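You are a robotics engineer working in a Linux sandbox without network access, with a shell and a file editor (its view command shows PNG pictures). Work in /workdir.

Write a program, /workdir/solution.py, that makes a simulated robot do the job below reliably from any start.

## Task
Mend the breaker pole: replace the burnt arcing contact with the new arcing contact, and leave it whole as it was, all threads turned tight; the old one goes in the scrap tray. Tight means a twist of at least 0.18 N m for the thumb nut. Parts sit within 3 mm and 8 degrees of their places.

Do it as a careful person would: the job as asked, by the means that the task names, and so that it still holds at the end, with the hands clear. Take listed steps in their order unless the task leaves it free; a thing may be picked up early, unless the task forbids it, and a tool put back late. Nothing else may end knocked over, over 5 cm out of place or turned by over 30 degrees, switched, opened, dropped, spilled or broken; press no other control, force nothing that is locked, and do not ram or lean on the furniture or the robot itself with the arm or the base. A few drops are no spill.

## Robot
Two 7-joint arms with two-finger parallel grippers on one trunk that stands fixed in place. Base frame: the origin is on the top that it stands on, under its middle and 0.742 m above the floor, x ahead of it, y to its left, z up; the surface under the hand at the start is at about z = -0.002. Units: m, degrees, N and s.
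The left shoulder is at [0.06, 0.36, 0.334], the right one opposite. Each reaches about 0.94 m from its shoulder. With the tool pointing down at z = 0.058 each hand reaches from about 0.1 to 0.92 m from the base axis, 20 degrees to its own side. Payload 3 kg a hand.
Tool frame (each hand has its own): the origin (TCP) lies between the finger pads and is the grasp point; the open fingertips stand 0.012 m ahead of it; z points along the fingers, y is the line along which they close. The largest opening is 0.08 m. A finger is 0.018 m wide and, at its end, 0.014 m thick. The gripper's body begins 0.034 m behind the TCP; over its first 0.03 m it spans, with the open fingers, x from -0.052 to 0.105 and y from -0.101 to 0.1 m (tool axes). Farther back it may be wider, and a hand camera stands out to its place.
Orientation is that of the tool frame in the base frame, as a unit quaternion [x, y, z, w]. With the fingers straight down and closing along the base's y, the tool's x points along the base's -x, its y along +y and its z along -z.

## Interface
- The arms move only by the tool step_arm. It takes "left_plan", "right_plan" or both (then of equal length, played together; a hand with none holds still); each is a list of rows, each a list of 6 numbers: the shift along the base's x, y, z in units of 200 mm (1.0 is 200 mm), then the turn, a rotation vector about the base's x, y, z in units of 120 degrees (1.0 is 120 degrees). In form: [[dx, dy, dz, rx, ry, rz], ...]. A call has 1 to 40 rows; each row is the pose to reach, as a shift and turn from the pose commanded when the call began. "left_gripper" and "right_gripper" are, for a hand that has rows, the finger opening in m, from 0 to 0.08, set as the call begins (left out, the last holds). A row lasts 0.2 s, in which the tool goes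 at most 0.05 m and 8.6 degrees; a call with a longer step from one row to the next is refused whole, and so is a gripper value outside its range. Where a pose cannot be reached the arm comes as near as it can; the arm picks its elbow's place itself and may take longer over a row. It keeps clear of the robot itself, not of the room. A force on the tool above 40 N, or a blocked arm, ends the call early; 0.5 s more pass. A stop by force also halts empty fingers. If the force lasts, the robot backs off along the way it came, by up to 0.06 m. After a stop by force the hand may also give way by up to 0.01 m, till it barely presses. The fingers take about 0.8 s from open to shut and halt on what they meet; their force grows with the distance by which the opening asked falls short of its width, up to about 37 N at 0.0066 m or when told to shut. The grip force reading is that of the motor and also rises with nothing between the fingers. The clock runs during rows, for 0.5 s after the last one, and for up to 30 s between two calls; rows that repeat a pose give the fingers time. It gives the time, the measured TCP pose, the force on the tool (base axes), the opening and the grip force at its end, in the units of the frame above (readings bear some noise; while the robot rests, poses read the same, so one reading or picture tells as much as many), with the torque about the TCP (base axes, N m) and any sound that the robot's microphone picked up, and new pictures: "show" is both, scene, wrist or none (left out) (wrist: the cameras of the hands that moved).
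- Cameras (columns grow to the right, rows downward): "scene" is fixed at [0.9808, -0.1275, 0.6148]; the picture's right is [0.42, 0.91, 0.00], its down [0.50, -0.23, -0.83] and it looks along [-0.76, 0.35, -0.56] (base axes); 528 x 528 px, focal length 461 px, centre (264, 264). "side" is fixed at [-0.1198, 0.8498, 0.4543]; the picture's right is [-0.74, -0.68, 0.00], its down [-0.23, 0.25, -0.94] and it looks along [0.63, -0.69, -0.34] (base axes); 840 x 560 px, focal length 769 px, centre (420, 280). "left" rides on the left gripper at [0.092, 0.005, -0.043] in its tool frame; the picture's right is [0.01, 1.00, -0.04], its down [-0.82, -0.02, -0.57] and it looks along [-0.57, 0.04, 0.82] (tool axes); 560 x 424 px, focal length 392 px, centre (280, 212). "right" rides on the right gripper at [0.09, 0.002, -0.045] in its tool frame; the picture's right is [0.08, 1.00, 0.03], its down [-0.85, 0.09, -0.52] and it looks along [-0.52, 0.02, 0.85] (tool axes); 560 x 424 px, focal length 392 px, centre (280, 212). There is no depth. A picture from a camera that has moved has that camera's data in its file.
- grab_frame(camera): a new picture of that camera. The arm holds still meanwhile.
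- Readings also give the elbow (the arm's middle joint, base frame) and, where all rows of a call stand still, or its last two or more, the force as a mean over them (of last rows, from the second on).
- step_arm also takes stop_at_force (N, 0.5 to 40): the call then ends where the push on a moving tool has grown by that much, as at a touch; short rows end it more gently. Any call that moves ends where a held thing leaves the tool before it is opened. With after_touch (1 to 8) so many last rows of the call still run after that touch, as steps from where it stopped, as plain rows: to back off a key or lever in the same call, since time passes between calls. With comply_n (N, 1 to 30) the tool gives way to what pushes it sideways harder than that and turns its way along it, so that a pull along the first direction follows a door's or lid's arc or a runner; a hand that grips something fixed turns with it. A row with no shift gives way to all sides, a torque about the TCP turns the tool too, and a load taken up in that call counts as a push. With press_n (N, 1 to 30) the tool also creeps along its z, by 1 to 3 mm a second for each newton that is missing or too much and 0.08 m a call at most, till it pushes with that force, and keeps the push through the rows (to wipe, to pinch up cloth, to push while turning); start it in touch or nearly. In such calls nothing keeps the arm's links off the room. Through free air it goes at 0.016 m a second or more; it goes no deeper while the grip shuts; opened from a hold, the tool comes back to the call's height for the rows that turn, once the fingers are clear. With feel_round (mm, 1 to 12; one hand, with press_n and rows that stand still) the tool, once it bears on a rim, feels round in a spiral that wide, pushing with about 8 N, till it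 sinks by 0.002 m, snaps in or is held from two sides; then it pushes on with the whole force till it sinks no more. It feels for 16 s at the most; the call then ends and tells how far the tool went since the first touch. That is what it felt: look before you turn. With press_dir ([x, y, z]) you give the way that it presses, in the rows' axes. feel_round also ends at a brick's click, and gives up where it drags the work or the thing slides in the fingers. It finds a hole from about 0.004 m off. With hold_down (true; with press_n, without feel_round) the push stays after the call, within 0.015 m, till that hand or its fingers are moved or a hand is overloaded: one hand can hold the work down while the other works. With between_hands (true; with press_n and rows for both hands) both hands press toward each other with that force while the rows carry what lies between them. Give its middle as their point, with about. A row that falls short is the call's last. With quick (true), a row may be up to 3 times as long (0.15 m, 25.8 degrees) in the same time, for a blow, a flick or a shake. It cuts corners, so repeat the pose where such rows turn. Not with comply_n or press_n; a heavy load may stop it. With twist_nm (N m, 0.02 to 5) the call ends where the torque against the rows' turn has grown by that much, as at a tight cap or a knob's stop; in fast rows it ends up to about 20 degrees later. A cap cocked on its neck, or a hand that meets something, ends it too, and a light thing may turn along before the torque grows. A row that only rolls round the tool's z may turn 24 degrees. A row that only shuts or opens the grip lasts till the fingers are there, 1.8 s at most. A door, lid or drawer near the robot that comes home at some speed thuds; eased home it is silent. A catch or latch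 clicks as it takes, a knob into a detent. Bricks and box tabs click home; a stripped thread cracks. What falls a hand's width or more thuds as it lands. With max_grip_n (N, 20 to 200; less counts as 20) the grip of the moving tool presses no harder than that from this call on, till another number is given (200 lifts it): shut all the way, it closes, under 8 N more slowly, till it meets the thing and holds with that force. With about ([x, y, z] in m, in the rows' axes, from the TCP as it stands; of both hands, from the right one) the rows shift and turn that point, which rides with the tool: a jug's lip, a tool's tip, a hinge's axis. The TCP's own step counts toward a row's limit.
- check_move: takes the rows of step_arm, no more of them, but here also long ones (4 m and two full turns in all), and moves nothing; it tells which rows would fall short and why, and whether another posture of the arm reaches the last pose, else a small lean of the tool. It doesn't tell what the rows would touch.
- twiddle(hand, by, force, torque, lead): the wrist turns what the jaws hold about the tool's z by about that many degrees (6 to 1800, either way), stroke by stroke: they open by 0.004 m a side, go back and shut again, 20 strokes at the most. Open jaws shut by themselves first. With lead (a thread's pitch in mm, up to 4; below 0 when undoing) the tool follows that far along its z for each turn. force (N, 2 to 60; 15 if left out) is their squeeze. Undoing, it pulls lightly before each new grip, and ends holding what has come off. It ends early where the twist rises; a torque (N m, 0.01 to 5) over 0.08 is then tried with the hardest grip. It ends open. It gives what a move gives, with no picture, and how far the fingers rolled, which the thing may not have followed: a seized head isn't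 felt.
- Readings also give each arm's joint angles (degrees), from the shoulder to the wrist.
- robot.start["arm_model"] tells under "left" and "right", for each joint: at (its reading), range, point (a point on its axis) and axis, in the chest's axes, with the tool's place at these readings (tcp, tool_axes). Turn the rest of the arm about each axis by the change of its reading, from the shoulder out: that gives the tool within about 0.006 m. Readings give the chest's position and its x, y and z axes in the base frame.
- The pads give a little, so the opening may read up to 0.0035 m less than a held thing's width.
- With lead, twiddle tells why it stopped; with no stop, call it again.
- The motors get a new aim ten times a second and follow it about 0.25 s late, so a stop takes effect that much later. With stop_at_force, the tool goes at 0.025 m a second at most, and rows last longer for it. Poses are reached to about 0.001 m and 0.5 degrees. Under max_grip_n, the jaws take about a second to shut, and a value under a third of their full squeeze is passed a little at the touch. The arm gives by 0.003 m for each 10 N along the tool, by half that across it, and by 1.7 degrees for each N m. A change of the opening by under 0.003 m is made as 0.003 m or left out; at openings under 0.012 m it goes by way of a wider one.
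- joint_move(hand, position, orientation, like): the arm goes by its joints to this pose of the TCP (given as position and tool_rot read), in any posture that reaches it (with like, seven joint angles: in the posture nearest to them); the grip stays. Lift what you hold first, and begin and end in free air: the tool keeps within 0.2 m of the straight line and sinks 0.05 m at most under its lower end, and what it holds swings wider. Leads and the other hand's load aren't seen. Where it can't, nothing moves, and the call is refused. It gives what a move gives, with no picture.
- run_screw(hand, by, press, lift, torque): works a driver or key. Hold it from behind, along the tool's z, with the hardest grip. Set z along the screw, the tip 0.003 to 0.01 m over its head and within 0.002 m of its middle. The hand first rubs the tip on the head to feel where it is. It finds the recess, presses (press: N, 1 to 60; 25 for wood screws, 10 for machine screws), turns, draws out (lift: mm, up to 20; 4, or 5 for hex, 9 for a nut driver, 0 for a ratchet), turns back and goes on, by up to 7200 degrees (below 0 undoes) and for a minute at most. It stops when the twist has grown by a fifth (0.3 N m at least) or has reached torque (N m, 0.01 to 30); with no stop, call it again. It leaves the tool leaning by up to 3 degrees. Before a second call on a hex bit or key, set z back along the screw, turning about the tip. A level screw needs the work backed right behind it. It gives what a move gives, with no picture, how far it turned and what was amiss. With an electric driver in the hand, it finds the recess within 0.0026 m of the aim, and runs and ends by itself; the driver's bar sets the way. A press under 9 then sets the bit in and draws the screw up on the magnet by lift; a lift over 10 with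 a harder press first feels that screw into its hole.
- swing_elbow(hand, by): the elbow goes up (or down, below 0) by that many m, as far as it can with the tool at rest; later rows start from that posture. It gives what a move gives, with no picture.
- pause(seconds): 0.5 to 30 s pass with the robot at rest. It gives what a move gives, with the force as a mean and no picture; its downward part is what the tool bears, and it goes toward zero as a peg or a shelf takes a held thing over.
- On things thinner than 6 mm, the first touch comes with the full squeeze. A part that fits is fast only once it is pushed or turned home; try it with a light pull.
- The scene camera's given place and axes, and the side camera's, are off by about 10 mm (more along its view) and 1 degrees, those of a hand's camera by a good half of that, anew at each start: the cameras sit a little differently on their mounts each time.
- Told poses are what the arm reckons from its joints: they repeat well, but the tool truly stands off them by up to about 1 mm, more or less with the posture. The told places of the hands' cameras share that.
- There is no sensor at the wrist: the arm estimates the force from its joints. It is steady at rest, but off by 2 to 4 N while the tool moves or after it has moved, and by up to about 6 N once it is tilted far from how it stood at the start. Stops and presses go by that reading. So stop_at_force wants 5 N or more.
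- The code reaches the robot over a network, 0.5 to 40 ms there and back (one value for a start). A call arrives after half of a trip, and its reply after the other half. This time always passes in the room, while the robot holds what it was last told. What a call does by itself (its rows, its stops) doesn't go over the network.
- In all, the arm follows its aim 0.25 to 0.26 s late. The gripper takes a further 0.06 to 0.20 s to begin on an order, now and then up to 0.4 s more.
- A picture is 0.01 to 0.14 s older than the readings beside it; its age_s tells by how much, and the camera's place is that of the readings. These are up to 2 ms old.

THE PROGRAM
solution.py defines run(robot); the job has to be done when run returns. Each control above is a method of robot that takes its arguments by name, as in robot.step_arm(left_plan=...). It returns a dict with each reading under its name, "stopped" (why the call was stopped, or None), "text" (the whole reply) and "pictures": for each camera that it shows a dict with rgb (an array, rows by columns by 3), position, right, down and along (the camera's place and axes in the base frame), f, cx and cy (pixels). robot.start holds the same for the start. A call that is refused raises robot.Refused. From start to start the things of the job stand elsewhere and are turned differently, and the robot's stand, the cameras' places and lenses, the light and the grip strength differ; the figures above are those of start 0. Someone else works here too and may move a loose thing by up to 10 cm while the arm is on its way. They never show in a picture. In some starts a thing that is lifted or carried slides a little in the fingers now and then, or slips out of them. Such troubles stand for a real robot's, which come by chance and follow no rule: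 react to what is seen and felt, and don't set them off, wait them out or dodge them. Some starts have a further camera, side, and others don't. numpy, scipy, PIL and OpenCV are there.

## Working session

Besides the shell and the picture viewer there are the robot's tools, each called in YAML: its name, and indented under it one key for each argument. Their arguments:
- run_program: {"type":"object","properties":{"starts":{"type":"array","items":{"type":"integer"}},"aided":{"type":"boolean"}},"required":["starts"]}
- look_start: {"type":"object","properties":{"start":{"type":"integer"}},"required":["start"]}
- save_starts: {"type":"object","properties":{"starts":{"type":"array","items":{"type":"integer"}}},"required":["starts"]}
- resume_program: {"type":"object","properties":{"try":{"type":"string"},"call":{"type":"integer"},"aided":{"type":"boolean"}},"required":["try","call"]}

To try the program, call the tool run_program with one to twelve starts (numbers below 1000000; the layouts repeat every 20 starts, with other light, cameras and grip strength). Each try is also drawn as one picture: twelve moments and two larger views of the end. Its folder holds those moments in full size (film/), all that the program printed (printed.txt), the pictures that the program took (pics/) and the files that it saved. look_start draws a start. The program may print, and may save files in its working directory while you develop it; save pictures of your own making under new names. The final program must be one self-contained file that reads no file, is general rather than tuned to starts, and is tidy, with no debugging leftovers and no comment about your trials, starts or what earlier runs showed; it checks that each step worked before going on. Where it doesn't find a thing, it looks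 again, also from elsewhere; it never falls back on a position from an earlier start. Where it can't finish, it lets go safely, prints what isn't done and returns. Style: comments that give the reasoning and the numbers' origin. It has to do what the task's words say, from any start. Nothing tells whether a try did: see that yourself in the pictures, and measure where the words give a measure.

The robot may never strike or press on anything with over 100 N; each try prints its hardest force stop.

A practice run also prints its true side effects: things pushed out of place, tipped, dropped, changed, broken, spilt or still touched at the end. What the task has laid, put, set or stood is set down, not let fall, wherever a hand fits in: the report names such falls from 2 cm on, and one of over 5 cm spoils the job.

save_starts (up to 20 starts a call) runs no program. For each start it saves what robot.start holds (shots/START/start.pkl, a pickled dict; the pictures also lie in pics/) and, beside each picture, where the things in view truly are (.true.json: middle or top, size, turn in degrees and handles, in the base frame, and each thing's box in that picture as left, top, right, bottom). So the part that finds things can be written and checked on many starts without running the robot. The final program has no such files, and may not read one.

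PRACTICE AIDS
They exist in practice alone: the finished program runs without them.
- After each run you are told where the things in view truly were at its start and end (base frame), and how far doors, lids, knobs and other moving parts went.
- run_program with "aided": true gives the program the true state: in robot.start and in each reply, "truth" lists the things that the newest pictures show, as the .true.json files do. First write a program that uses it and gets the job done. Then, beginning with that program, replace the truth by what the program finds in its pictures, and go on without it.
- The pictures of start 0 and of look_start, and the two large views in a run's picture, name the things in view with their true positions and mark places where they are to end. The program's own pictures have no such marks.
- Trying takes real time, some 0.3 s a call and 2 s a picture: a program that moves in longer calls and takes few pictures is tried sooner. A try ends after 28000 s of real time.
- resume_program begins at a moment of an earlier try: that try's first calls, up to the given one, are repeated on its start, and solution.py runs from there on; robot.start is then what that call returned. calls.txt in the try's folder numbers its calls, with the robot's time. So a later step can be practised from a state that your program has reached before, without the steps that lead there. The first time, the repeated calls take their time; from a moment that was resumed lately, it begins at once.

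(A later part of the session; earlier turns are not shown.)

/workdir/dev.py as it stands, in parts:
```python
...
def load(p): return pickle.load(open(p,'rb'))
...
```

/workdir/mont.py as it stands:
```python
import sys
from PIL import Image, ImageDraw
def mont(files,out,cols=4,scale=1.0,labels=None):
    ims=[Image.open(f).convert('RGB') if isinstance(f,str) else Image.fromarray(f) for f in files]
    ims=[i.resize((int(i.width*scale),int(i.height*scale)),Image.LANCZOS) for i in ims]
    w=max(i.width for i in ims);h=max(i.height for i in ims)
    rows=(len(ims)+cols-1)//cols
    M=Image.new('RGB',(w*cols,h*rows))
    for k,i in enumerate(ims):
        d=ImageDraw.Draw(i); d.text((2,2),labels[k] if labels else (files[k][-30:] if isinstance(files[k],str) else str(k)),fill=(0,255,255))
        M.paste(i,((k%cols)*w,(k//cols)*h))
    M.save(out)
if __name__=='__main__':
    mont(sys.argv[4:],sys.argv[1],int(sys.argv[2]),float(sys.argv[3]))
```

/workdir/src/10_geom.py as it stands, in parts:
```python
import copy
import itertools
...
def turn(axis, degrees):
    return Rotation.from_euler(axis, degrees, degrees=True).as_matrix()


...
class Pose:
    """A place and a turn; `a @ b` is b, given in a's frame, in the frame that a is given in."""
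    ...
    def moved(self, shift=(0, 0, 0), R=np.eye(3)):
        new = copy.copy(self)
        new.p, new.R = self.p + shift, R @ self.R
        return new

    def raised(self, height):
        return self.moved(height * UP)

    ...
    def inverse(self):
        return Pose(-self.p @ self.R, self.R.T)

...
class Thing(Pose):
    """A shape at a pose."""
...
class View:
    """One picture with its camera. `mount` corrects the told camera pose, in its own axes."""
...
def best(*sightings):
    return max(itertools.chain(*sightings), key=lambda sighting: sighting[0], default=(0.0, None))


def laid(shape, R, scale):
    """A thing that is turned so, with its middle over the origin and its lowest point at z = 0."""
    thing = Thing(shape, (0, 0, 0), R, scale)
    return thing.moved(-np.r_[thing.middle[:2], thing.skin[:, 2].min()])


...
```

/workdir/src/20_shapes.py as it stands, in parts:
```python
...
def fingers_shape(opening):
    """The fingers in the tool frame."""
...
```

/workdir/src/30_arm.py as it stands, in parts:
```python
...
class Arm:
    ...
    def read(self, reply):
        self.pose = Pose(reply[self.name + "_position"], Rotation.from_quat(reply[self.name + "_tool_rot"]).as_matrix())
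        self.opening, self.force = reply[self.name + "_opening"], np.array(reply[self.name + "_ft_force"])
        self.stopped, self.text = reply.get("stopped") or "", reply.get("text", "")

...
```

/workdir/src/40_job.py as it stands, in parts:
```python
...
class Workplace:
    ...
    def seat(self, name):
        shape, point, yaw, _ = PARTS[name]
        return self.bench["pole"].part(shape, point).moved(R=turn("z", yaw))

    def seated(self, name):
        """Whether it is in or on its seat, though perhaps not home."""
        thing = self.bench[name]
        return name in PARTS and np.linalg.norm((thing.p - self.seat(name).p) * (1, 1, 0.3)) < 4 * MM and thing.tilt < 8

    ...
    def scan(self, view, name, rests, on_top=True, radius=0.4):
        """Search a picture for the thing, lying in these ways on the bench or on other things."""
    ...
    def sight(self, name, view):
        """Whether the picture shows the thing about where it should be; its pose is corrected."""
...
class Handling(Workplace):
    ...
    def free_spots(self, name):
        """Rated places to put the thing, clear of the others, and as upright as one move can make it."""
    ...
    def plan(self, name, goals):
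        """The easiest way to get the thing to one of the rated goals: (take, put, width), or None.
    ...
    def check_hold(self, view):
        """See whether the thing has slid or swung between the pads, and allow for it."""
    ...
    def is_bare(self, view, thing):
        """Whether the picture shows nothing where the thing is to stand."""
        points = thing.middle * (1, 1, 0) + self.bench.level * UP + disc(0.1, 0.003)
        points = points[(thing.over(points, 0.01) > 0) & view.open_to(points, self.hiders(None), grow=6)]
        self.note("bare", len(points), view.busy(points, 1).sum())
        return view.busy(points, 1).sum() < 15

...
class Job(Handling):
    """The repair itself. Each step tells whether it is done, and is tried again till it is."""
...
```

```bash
        arm.settle(entry)
        arm.touch(put.raised(-8 * MM))
        if not is_in():
            self.note("missed", arm.pose.p - put.p)
            arm.play([arm.aim] * 2, press_n=10, feel_round=4)
        self.note("insert", arm.pose.p - put.p, round(wrap(arm.pose.yaw - put.yaw), 2))
        if not is_in():
            arm.line(arm.aim.raised(0.03), 2 * MM)
            raise Mishap("it didn't go into its seat")

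    def press(self, name):
        """Push it home: such fits take up to 25 N. The keeper has to be heard to snap; the hood only rests."""
        arm = self.arm
        snapped = "snap" in arm.text
        if name != "hood":
            for _ in range(2):
                arm.play([arm.aim] * 14, press_n=30)
                snapped = snapped or "snap" in arm.text
                self.note("press", 0, arm.force, snapped)
                if snapped or name != "keeper":
                    break
            # The arm gives 3 mm for each 10 N: take that back, or the fingers spring down as they open.
            arm.line(arm.aim.raised(0.3 * MM * max(arm.force[2], 0)), 3 * MM)
            arm.aim = arm.pose
        return snapped or name != "keeper"

    def screw(self, name):
        """Run the nut down in strokes, then let the wrist tighten it; tells whether it got tight."""
        arm, seat = self.arm, self.seat(name)
        point, lift, _, _ = NUT.grips[0]
        home, opening = hand_pose(seat.at((point + lift) * UP), seat.yaw), arm.width + 0.009
        self.bench[name], arm.held = seat, None
        arm.grip(opening)
        arm.line(home.raised(THREAD))
        for height in np.arange(THREAD, LEAD / 2, -LEAD):
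            arm.stroke(opening, home.moved(height * UP, turn("z", SWING)))
            arm.stroke(0, home.moved((height - MM) * UP, turn("z", -SWING)))  # 1 mm down starts the thread
        # The wrist reads torque to about 0.15 N m, so twice the 0.18 N m needed is asked for, and twice
        # over. The pads may slip on the knurls short of that; then it takes a new grip.
        stops = 0
        for _ in range(24):
            arm.stroke(opening, home.moved(R=turn("z", 10)))
            arm.read(self.robot.twiddle(hand=arm.name, by=20, force=40, torque=0.36, lead=1))
            arm.aim = arm.pose
            self.note("twiddle", round(arm.pose.yaw - home.yaw))
            stops += "twist" in arm.stopped
            if stops == 2:
                arm.stroke(opening, home)
                return True
        return False

    def achieve(self, step, name):
        lost, trouble = False, "it never came out right"
        for _ in range(12):
            try:
                if self.arm.held:  # a fresh grasp mends a bad one
                    self.set_aside(name)
                elif lost:
                    self.hunt(name)
                lost = False
                if step(name):
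                    return
            except Mishap as mishap:
                lost, trouble = True, str(mishap)
                if isinstance(mishap, Slip):
                    self.forget_load(name)
        raise Stuck(trouble)

    def forget_load(self, name):
        """After a slip: open at once, as the fingers may have shut on something else, and expect
        the thing below the hand."""
        arm, thing = self.arm, self.arm.load[0]
        self.bench[name], arm.held = thing.raised(self.bench.over(thing.p[None])[0]), None
        arm.grip(arm.width + self.gap)

    def let_go(self, name):
        """Put down what is in the hand and take the hands away."""
        with contextlib.suppress(Mishap, Stuck):
            if self.arm.held:
                self.set_aside(name)
        with contextlib.suppress(Mishap):
            if self.arm.held:
                self.arm.touch(self.arm.pose.raised(-self.arm.pose.p[2]), 3 * MM)
                self.release(name, self.arm.load[0])
        self.arm.held = None
        with contextlib.suppress(Mishap):
            self.rest(self.arm)


def run(robot):
    job = Job(robot)
    steps = [(job.take_off, name) for name in ("left nut", "right nut", "hood", "keeper")]
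    steps += [(job.scrap, "burnt contact")]
    steps += [(job.put_on, name) for name in ("new contact", "keeper", "hood", "right nut", "left nut")]
    try:
        job.survey()
        while steps:
            job.achieve(*steps[0])
            steps.pop(0)
    except (Mishap, Stuck) as trouble:
        print(f"Stopped: {trouble}. Not done:",
              "; ".join(f"{step.__name__.replace('_', ' ')} the {name}" for step, name in steps))
    job.let_go(steps[0][1] if steps else None)
E
python - <<'E'
from ed import *
sub(A,'''def hand_skin(''','''def backed(pose, distance):
    return pose.moved(-distance * pose.R[:, 2])


def hand_skin(''')
D='devlog.py'
sub(D,"l = t.local(t.corners())","l = t.shape.skin")
cut(D,'_wrap(Job, "plan"','_run, _init','''_wrap(Job, "plan", lambda s, r, *a: (a[0], s.arm.name, r and ("take yaw %.0f tilt %.0f" % (r[0].yaw, 180 - r[0].tilt), "put", (r[1].p * 1e3).round(), round(float(r[1].yaw)), round(float(180 - r[1].tilt)), s.gap)))
_wrap(Job, "inspect", lambda s, r, *a: (r,))
''')
sub(D,'''            try: r = f(**kw)
''','''            try:
                j = s.job
                if DROP and k == "step_arm" and j and j.arm.held is not None and "press_n" not in kw and _S["drops"] < MAXDROP:
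                    a = j.arm; key = a.name + "_plan"; rows = np.array(kw[key]); r = None
                    d = np.linalg.norm(np.diff(np.r_[[np.zeros(6)], rows], axis=0)[:, :3], axis=1) * .2
                    for i in range(1, len(rows) - 1):
                        t = a.load[0].moved(rows[i, :3] * .2)
                        if t.skin[:, 2].min() > 0.025 and _RNG.random() < DROP * (d[i] + .003):
                            f(**{**kw, key: rows[:i].tolist()}); _S["n"] += 1; _S["drops"] += 1
                            rest = rows[i:i + 3].copy(); rest[:, :3] -= rows[i - 1, :3]; rest[:, 3:] = 0
                            r = dict(f(**{key: rest.tolist(), a.name + "_gripper": min(.08, a.width + .02)}))
                            r["stopped"] = "the held thing left the tool"; log("INJECTED DROP", (t.p * 1e3).round()); break
                    r = r or f(**kw)
                else: r = f(**kw)
''','''_TN = {''','''_S["drops"] = 0; DROP, MAXDROP, SHORT = @DROP@, 9, @SHORT@
_TN = {''','''    t0 = time.time()
    try: _run''','''    global _RNG
    t0 = time.time(); _RNG = np.random.default_rng(int(np.asarray(robot.start["pictures"]["scene"]["rgb"], float).sum()))
    if SHORT: Job.screw = lambda s, name: True
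    try: _run''')
sub(D,'''_run, _init = run''','''if SHORT:
    _po = Job.put_on
    def put_on(s, name): return _po(s, name) or ("nut" in name and s.seated(name))
    Job.put_on = put_on
_run, _init = run''',"    setattr(cls, k, g)","    g.__name__ = k; setattr(cls, k, g)")
E
cat > build.sh <<'E'
#!/bin/bash
# build.sh final | build.sh [drops per m] [short 0/1]
cd /workdir; cat src/*.py > solution.py
[ "$1" = final ] || sed "s/@DROP@/${1:-0}/;s/@SHORT@/${2:-0}/" devlog.py >> solution.py
python -m py_compile solution.py && wc -l solution.py; python -m pyflakes solution.py 2>/dev/null | head
E
./build.sh 1.2 1; python --version; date
```

```text
1516 solution.py
Python 3.13.15
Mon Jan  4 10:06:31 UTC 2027
```

```bash
cd /workdir && sed -i 's/^import copy/import contextlib\nimport copy/' src/10_geom.py && cat > off.py <<'E'
from dev import *
exec(''.join(open(f).read() for f in sorted(glob.glob('/workdir/src/*.py'))))
class Fake:
    Refused=RuntimeError
    start={**{h+'_position':[.4,0,.3] for h in('left','right')},**{h+'_tool_rot':[0,1,0,0] for h in('left','right')},**{h+'_opening':.08 for h in('left','right')},**{h+'_ft_force':[0,0,0] for h in('left','right')}}
    def check_move(s,**k): return {'text':'ok'}
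des=lambda t:t and Thing(globals()[t[0][0]],*t[1:])
def state(f):
    d=load(f);j=Job(Fake());j.bench.clear();j.bench.update({k:des(t) for k,t in d['bench'].items()});j.bench.level=d['level']
    a=j.arm;a.pose=a.aim=Pose(*d['pose']);a.opening=a.width=d['opening'];a.held=des(d['held']);a.mount=d['mount'];a.white=d['white']
    def use(arm): j.arm=arm
    j.use=use
    v=View(d['pic'],a.mount,a.white,Thing(fingers_shape(round(a.opening,3)),a.pose.p,a.pose.R))
    return j,v,d
E
cat > t5.py <<'E'
from off import *
for s in (5,):
  for f in sorted(glob.glob(f'runs/013_start{s}/*.pkl')):
    j,v,d=state(f);name=f.split('/')[-1][3:-4].replace('_',' ');t0=time.time()
    j.note=lambda *a:print(f[-22:],*([round(a[2],2),a[3] and (a[3].p*1e3).round(1),*[np.round(x*[1e3,1e3,1],1) if np.ndim(x) else x for x in a[4:]]] if isinstance(a[1],View) else a),end=' ')
    if name=='held':
        j.check_hold(v);t=j.arm.load[0]
        if abs(t.p[2]-j.bench.level-.075)<.003: j.is_bare(v,t.raised(-.075))
    else:
        j.bench[name]=des(d['thing']);j.sight(name,v)
        q,t=best(j.scan(v,name,j.bench[name].shape.rests,radius=.16));print('scan %.2f'%q,t and (round(np.linalg.norm(t.p-j.bench[name].p)*1e3),round(t.tilt)),'%.1fs'%(time.time()-t0),end=' ')
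        if name!='tray':
            w=j.plan(name,j.free_spots(name) if j.seated(name) else [(0,j.seat(name))]);print(w and (j.arm.name,round(w[0].yaw),round(w[0].tilt),w[1].p.round(2)),end=' ')
    print('%.1fs'%(time.time()-t0))
j,v,d=state(sorted(glob.glob('runs/013_start10/*.pkl'))[-1])
w=j.plan('new contact',[(0,j.seat('new contact'))]);print(w and (j.arm.name,w[0].yaw,w[0].tilt))
for name in ('new contact','keeper','hood','right nut'):
    t=j.bench[name]
    for rest in t.shape.rests[1:]:
      for yaw in (0,130):
        j.bench[name]=laid(t.shape,turn('z',yaw)@rest,t.scale).moved((.25,-.055,j.bench.level) if name!='hood' else t.p);t0=time.time()
        w=j.plan(name,j.free_spots(name))
        print(name,round(j.bench[name].tilt),w and (j.arm.name,round(w[0].yaw),round(180-w[0].tilt),round(180-w[1].tilt),round((w[1]@w[0].inverse@j.bench[name]).tilt),w[1].p),'%.1fs'%(time.time()-t0))
    j.bench[name]=t
E
python t5.py
```

```text
start5/01_left_nut.pkl 0.97 [341.5  89.3  54.5] scan 0.70 (195, 40) 1.3s ('left', -92, 180, array([0.2 , 0.03, 0.02])) 2.4s
013_start5/02_held.pkl 0.88 [342.7  87.9 101.9] [-1.9  3.4  0.5] 0.46 [ 1.4  0.6 -2.3] 0.6s
013_start5/03_held.pkl 0.94 [380.5 188.5  70. ] [-1.6  3.3  0.7] 0.28 [ 1.5  0.4 -4.3] 013_start5/03_held.pkl bare 185 0 0.7s
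start5/04_left_nut.pkl 0.96 [380.7 190.   -2.7] scan 0.95 (0, 0) 0.8s ('left', -92, 180, array([0.34, 0.09, 0.07])) 1.5s
tart5/05_right_nut.pkl 0.97 [333.8 -46.   53. ] scan 0.64 (12, 40) 1.1s ('right', 87, 180, array([0.2 , 0.  , 0.01])) 2.0s
013_start5/06_held.pkl 0.98 [334.3 -46.1 103.2] [-0.5  1.   0.8] 0.98 [-0.5  1.   0.8] 0.6s
013_start5/07_held.pkl 0.97 [200.2 -70.3  72.2] [0.3 0.6 0.8] 0.97 [0.  0.8 0.8] 013_start5/07_held.pkl bare 185 0 0.7s
tart5/08_right_nut.pkl 0.96 [199.9 -71.5  -2.7] scan 0.96 (2, 0) 0.7s ('right', 86, 180, array([ 0.33, -0.05,  0.07])) 1.5s
013_start5/09_hood.pkl 0.98 [337.9  22.1  46.1] scan 0.36 (163, 0) 0.8s ('right', -3, 180, array([0.2 , 0.09, 0.04])) 2.2s
013_start5/10_held.pkl 0.97 [337.7  22.3  86.4] [-0.1 -0.5  0.1] 0.97 [-0.1 -0.5  0.1] 0.8s
013_start5/11_held.pkl 0.95 [220.4  90.   71.7] [ 0.1 -0.9 -0.2] 0.94 [ 0.2 -0.9 -0.2] 013_start5/11_held.pkl bare 765 0 0.8s
013_start5/12_hood.pkl 0.99 [220.6  89.9  -4.1] scan 0.99 (0, 0) 0.6s ('right', -3, 180, array([0.34, 0.02, 0.09])) 1.0s
3_start5/13_keeper.pkl 0.98 [337.8  21.7  46.1] scan 0.56 (19, 90) 1.9s ('right', -3, 180, array([ 0.5 , -0.27,  0.01])) 2.8s
013_start5/14_held.pkl 0.91 [337.4  21.2  86.3] [ 0.1 -0.3 -0.1] 0.88 [-0.3  0.1 -0.5] 0.5s
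013_start5/15_held.pkl 1.0 [ 480.  -270.2   71.3] [-0.1 -0.2  0.6] 1.0 [-0.1 -0.2  0.6] 013_start5/15_held.pkl bare 336 0 0.5s
3_start5/16_keeper.pkl 1.0 [ 480.8 -269.3   -4.1] scan 1.00 (0, 0) 0.8s ('right', -2, 180, array([0.34, 0.02, 0.06])) 1.2s
5/17_burnt_contact.pkl 0.96 [337.1  21.4  33.3] scan 0.56 (38, 98) 1.9s ('right', -2, 180, array([0.29, 0.24, 0.04])) 2.8s
013_start5/18_held.pkl 0.79 [339.3  21.6  71.3] [-6.1  2.6  5.8] 0.71 [-0.9 -0.2  0.7] 013_start5/18_held.pkl bare 0 0 0.6s
013_start5/19_held.pkl 0.86 [ 329.5 -252.3   70.7] [-2.6  3.5  0.6] 0.7 [-1.3 -0.1  0.6] 013_start5/19_held.pkl bare 0 0 0.6s
5/20_burnt_contact.pkl 1.0 [ 327.7 -251.8   -0.2] scan 0.93 (2, 0) 1.7s ('left', -20, 180, array([0.34, 0.02, 0.07])) 2.2s
013_start5/21_tray.pkl 0.99 [ 328.  -251.4   -2.7] scan 0.42 (16, 0) 0.3s 0.3s
rt5/22_new_contact.pkl 0.89 [344.5 299.7  -4.1] scan 0.89 (0, 0) 1.2s ('right', -28, 180, array([0.34, 0.02, 0.07])) 1.6s
013_start5/23_held.pkl 0.97 [345.8 299.5  17.8] [ 2.9 -1.8 -5.1] 0.9 [-0.2 -0.5 -1.9] 0.5s
013_start5/24_held.pkl 0.97 [337.2  21.6  94.3] [ 3.5 -2.5 -5.1] 0.91 [ 0.6 -0.8 -2.8] 0.5s
rt5/25_new_contact.pkl 0.98 [337.3  22.3  32.1] scan 0.68 (36, 96) 2.1s ('right', -4, 180, array([0.29, 0.27, 0.03])) 3.0s
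3_start5/26_keeper.pkl 1.0 [ 480.7 -269.4   -4.1] scan 1.00 (0, 0) 0.9s ('right', -3, 180, array([0.34, 0.02, 0.06])) 1.3s
013_start5/27_held.pkl 0.98 [ 480.1 -269.5   16.5] [-0.1 -0.5  0.7] 0.95 [-0.2 -0.4  0.6] 0.5s
013_start5/28_held.pkl 1.0 [338.   21.6 106.8] [-0.1 -0.3  0.5] 1.0 [-0.1 -0.3  0.5] 0.5s
3_start5/29_keeper.pkl 1.0 [337.9  21.9  46.1] scan 0.56 (22, 90) 2.1s ('right', -3, 180, array([0.29, 0.27, 0.01])) 3.1s
013_start5/30_hood.pkl 0.98 [220.5  89.8  -4.1] scan 0.98 (0, 0) 0.7s ('right', -3, 180, array([0.34, 0.02, 0.09])) 1.2s
013_start5/31_held.pkl 0.92 [220.2  89.5  15.9] [ 0.3 -0.1  0. ] 0.91 [ 0.2 -0.   0. ] 0.9s
013_start5/32_held.pkl 0.97 [337.4  22.2 106.5] [0.1 0.  0.1] 0.97 [0.1 0.  0.1] 0.9s
013_start5/33_hood.pkl 0.98 [337.4  21.5  46.1] scan 0.37 (16, 0) 0.9s ('right', -3, 180, array([0.2 , 0.09, 0.04])) 2.7s
tart5/34_right_nut.pkl 0.97 [199.7 -71.2  -2.7] scan 0.95 (2, 0) 0.9s ('right', 87, 180, array([ 0.33, -0.05,  0.07])) 1.8s
013_start5/35_held.pkl 0.98 [199.5 -70.8  15.9] [-1.   1.   0.9] 0.97 [-1.1  1.1  0.6] 0.7s
013_start5/36_held.pkl 0.95 [334.6 -45.2 111.8] [-0.9  1.1 -0.3] 0.95 [-0.9  1.1 -0.3] 0.7s
None
new contact 96 ('right', 0, 0, 0, 96, array([ 0.2435, -0.06  ,  0.0116])) 2.1s
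new contact 96 ('right', 130, 0, 0, 96, array([ 0.2213, -0.0496,  0.0116])) 2.1s
new contact 98 ('right', 90, 19, 47, 32, array([ 0.2003, -0.0303,  0.0359])) 2.0s
new contact 98 ('left', -140, 19, 19, 98, array([ 0.2434, -0.0612,  0.0139])) 2.0s
keeper 90 ('left', 0, 19, 19, 90, array([ 0.2038, -0.03  ,  0.0165])) 2.1s
keeper 90 ('left', 130, 0, 0, 90, array([0.1976, 0.0029, 0.0165])) 2.2s
keeper 90 ('right', 90, 19, 47, 24, array([ 0.41  , -0.3277,  0.017 ])) 2.4s
keeper 90 ('left', -140, 19, 19, 90, array([ 0.2029, -0.0576,  0.0212])) 2.2s
hood 90 ('right', 0, 0, 0, 90, array([0.3239, 0.33  , 0.0292])) 7.4s
hood 90 ('right', 130, 0, 0, 90, array([0.3238, 0.3297, 0.0292])) 10.4s
right nut 40 ('left', -180, 0, 40, 0, array([ 0.1967, -0.06  ,  0.0143])) 2.5s
right nut 40 ('left', -50, 0, 40, 0, array([ 0.2021, -0.0626,  0.0143])) 2.9s
right nut 90 ('left', 0, 19, 19, 90, array([ 0.2046, -0.06  ,  0.0149])) 1.9s
right nut 90 ('left', 130, 0, 0, 90, array([ 0.197 , -0.0565,  0.0149])) 2.1s
right nut 180 ('left', 30, 19, 47, 114, array([ 0.4646, -0.2646,  0.0152])) 4.3s
right nut 180 ('left', 10, 19, 47, 114, array([ 0.2049, -0.0658,  0.0152])) 3.5s
```

```bash
cd /workdir && wc -l src/*.py devlog.py && cat build.sh
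```

```text
  454 src/10_geom.py
  169 src/20_shapes.py
  197 src/30_arm.py
  593 src/40_job.py
  104 devlog.py
 1517 total
#!/bin/bash
# build.sh final | build.sh [drops per m] [short 0/1]
cd /workdir; cat src/*.py > solution.py
[ "$1" = final ] || sed "s/@DROP@/${1:-0}/;s/@SHORT@/${2:-0}/" devlog.py >> solution.py
python -m py_compile solution.py && wc -l solution.py; python -m pyflakes solution.py 2>/dev/null | head
```

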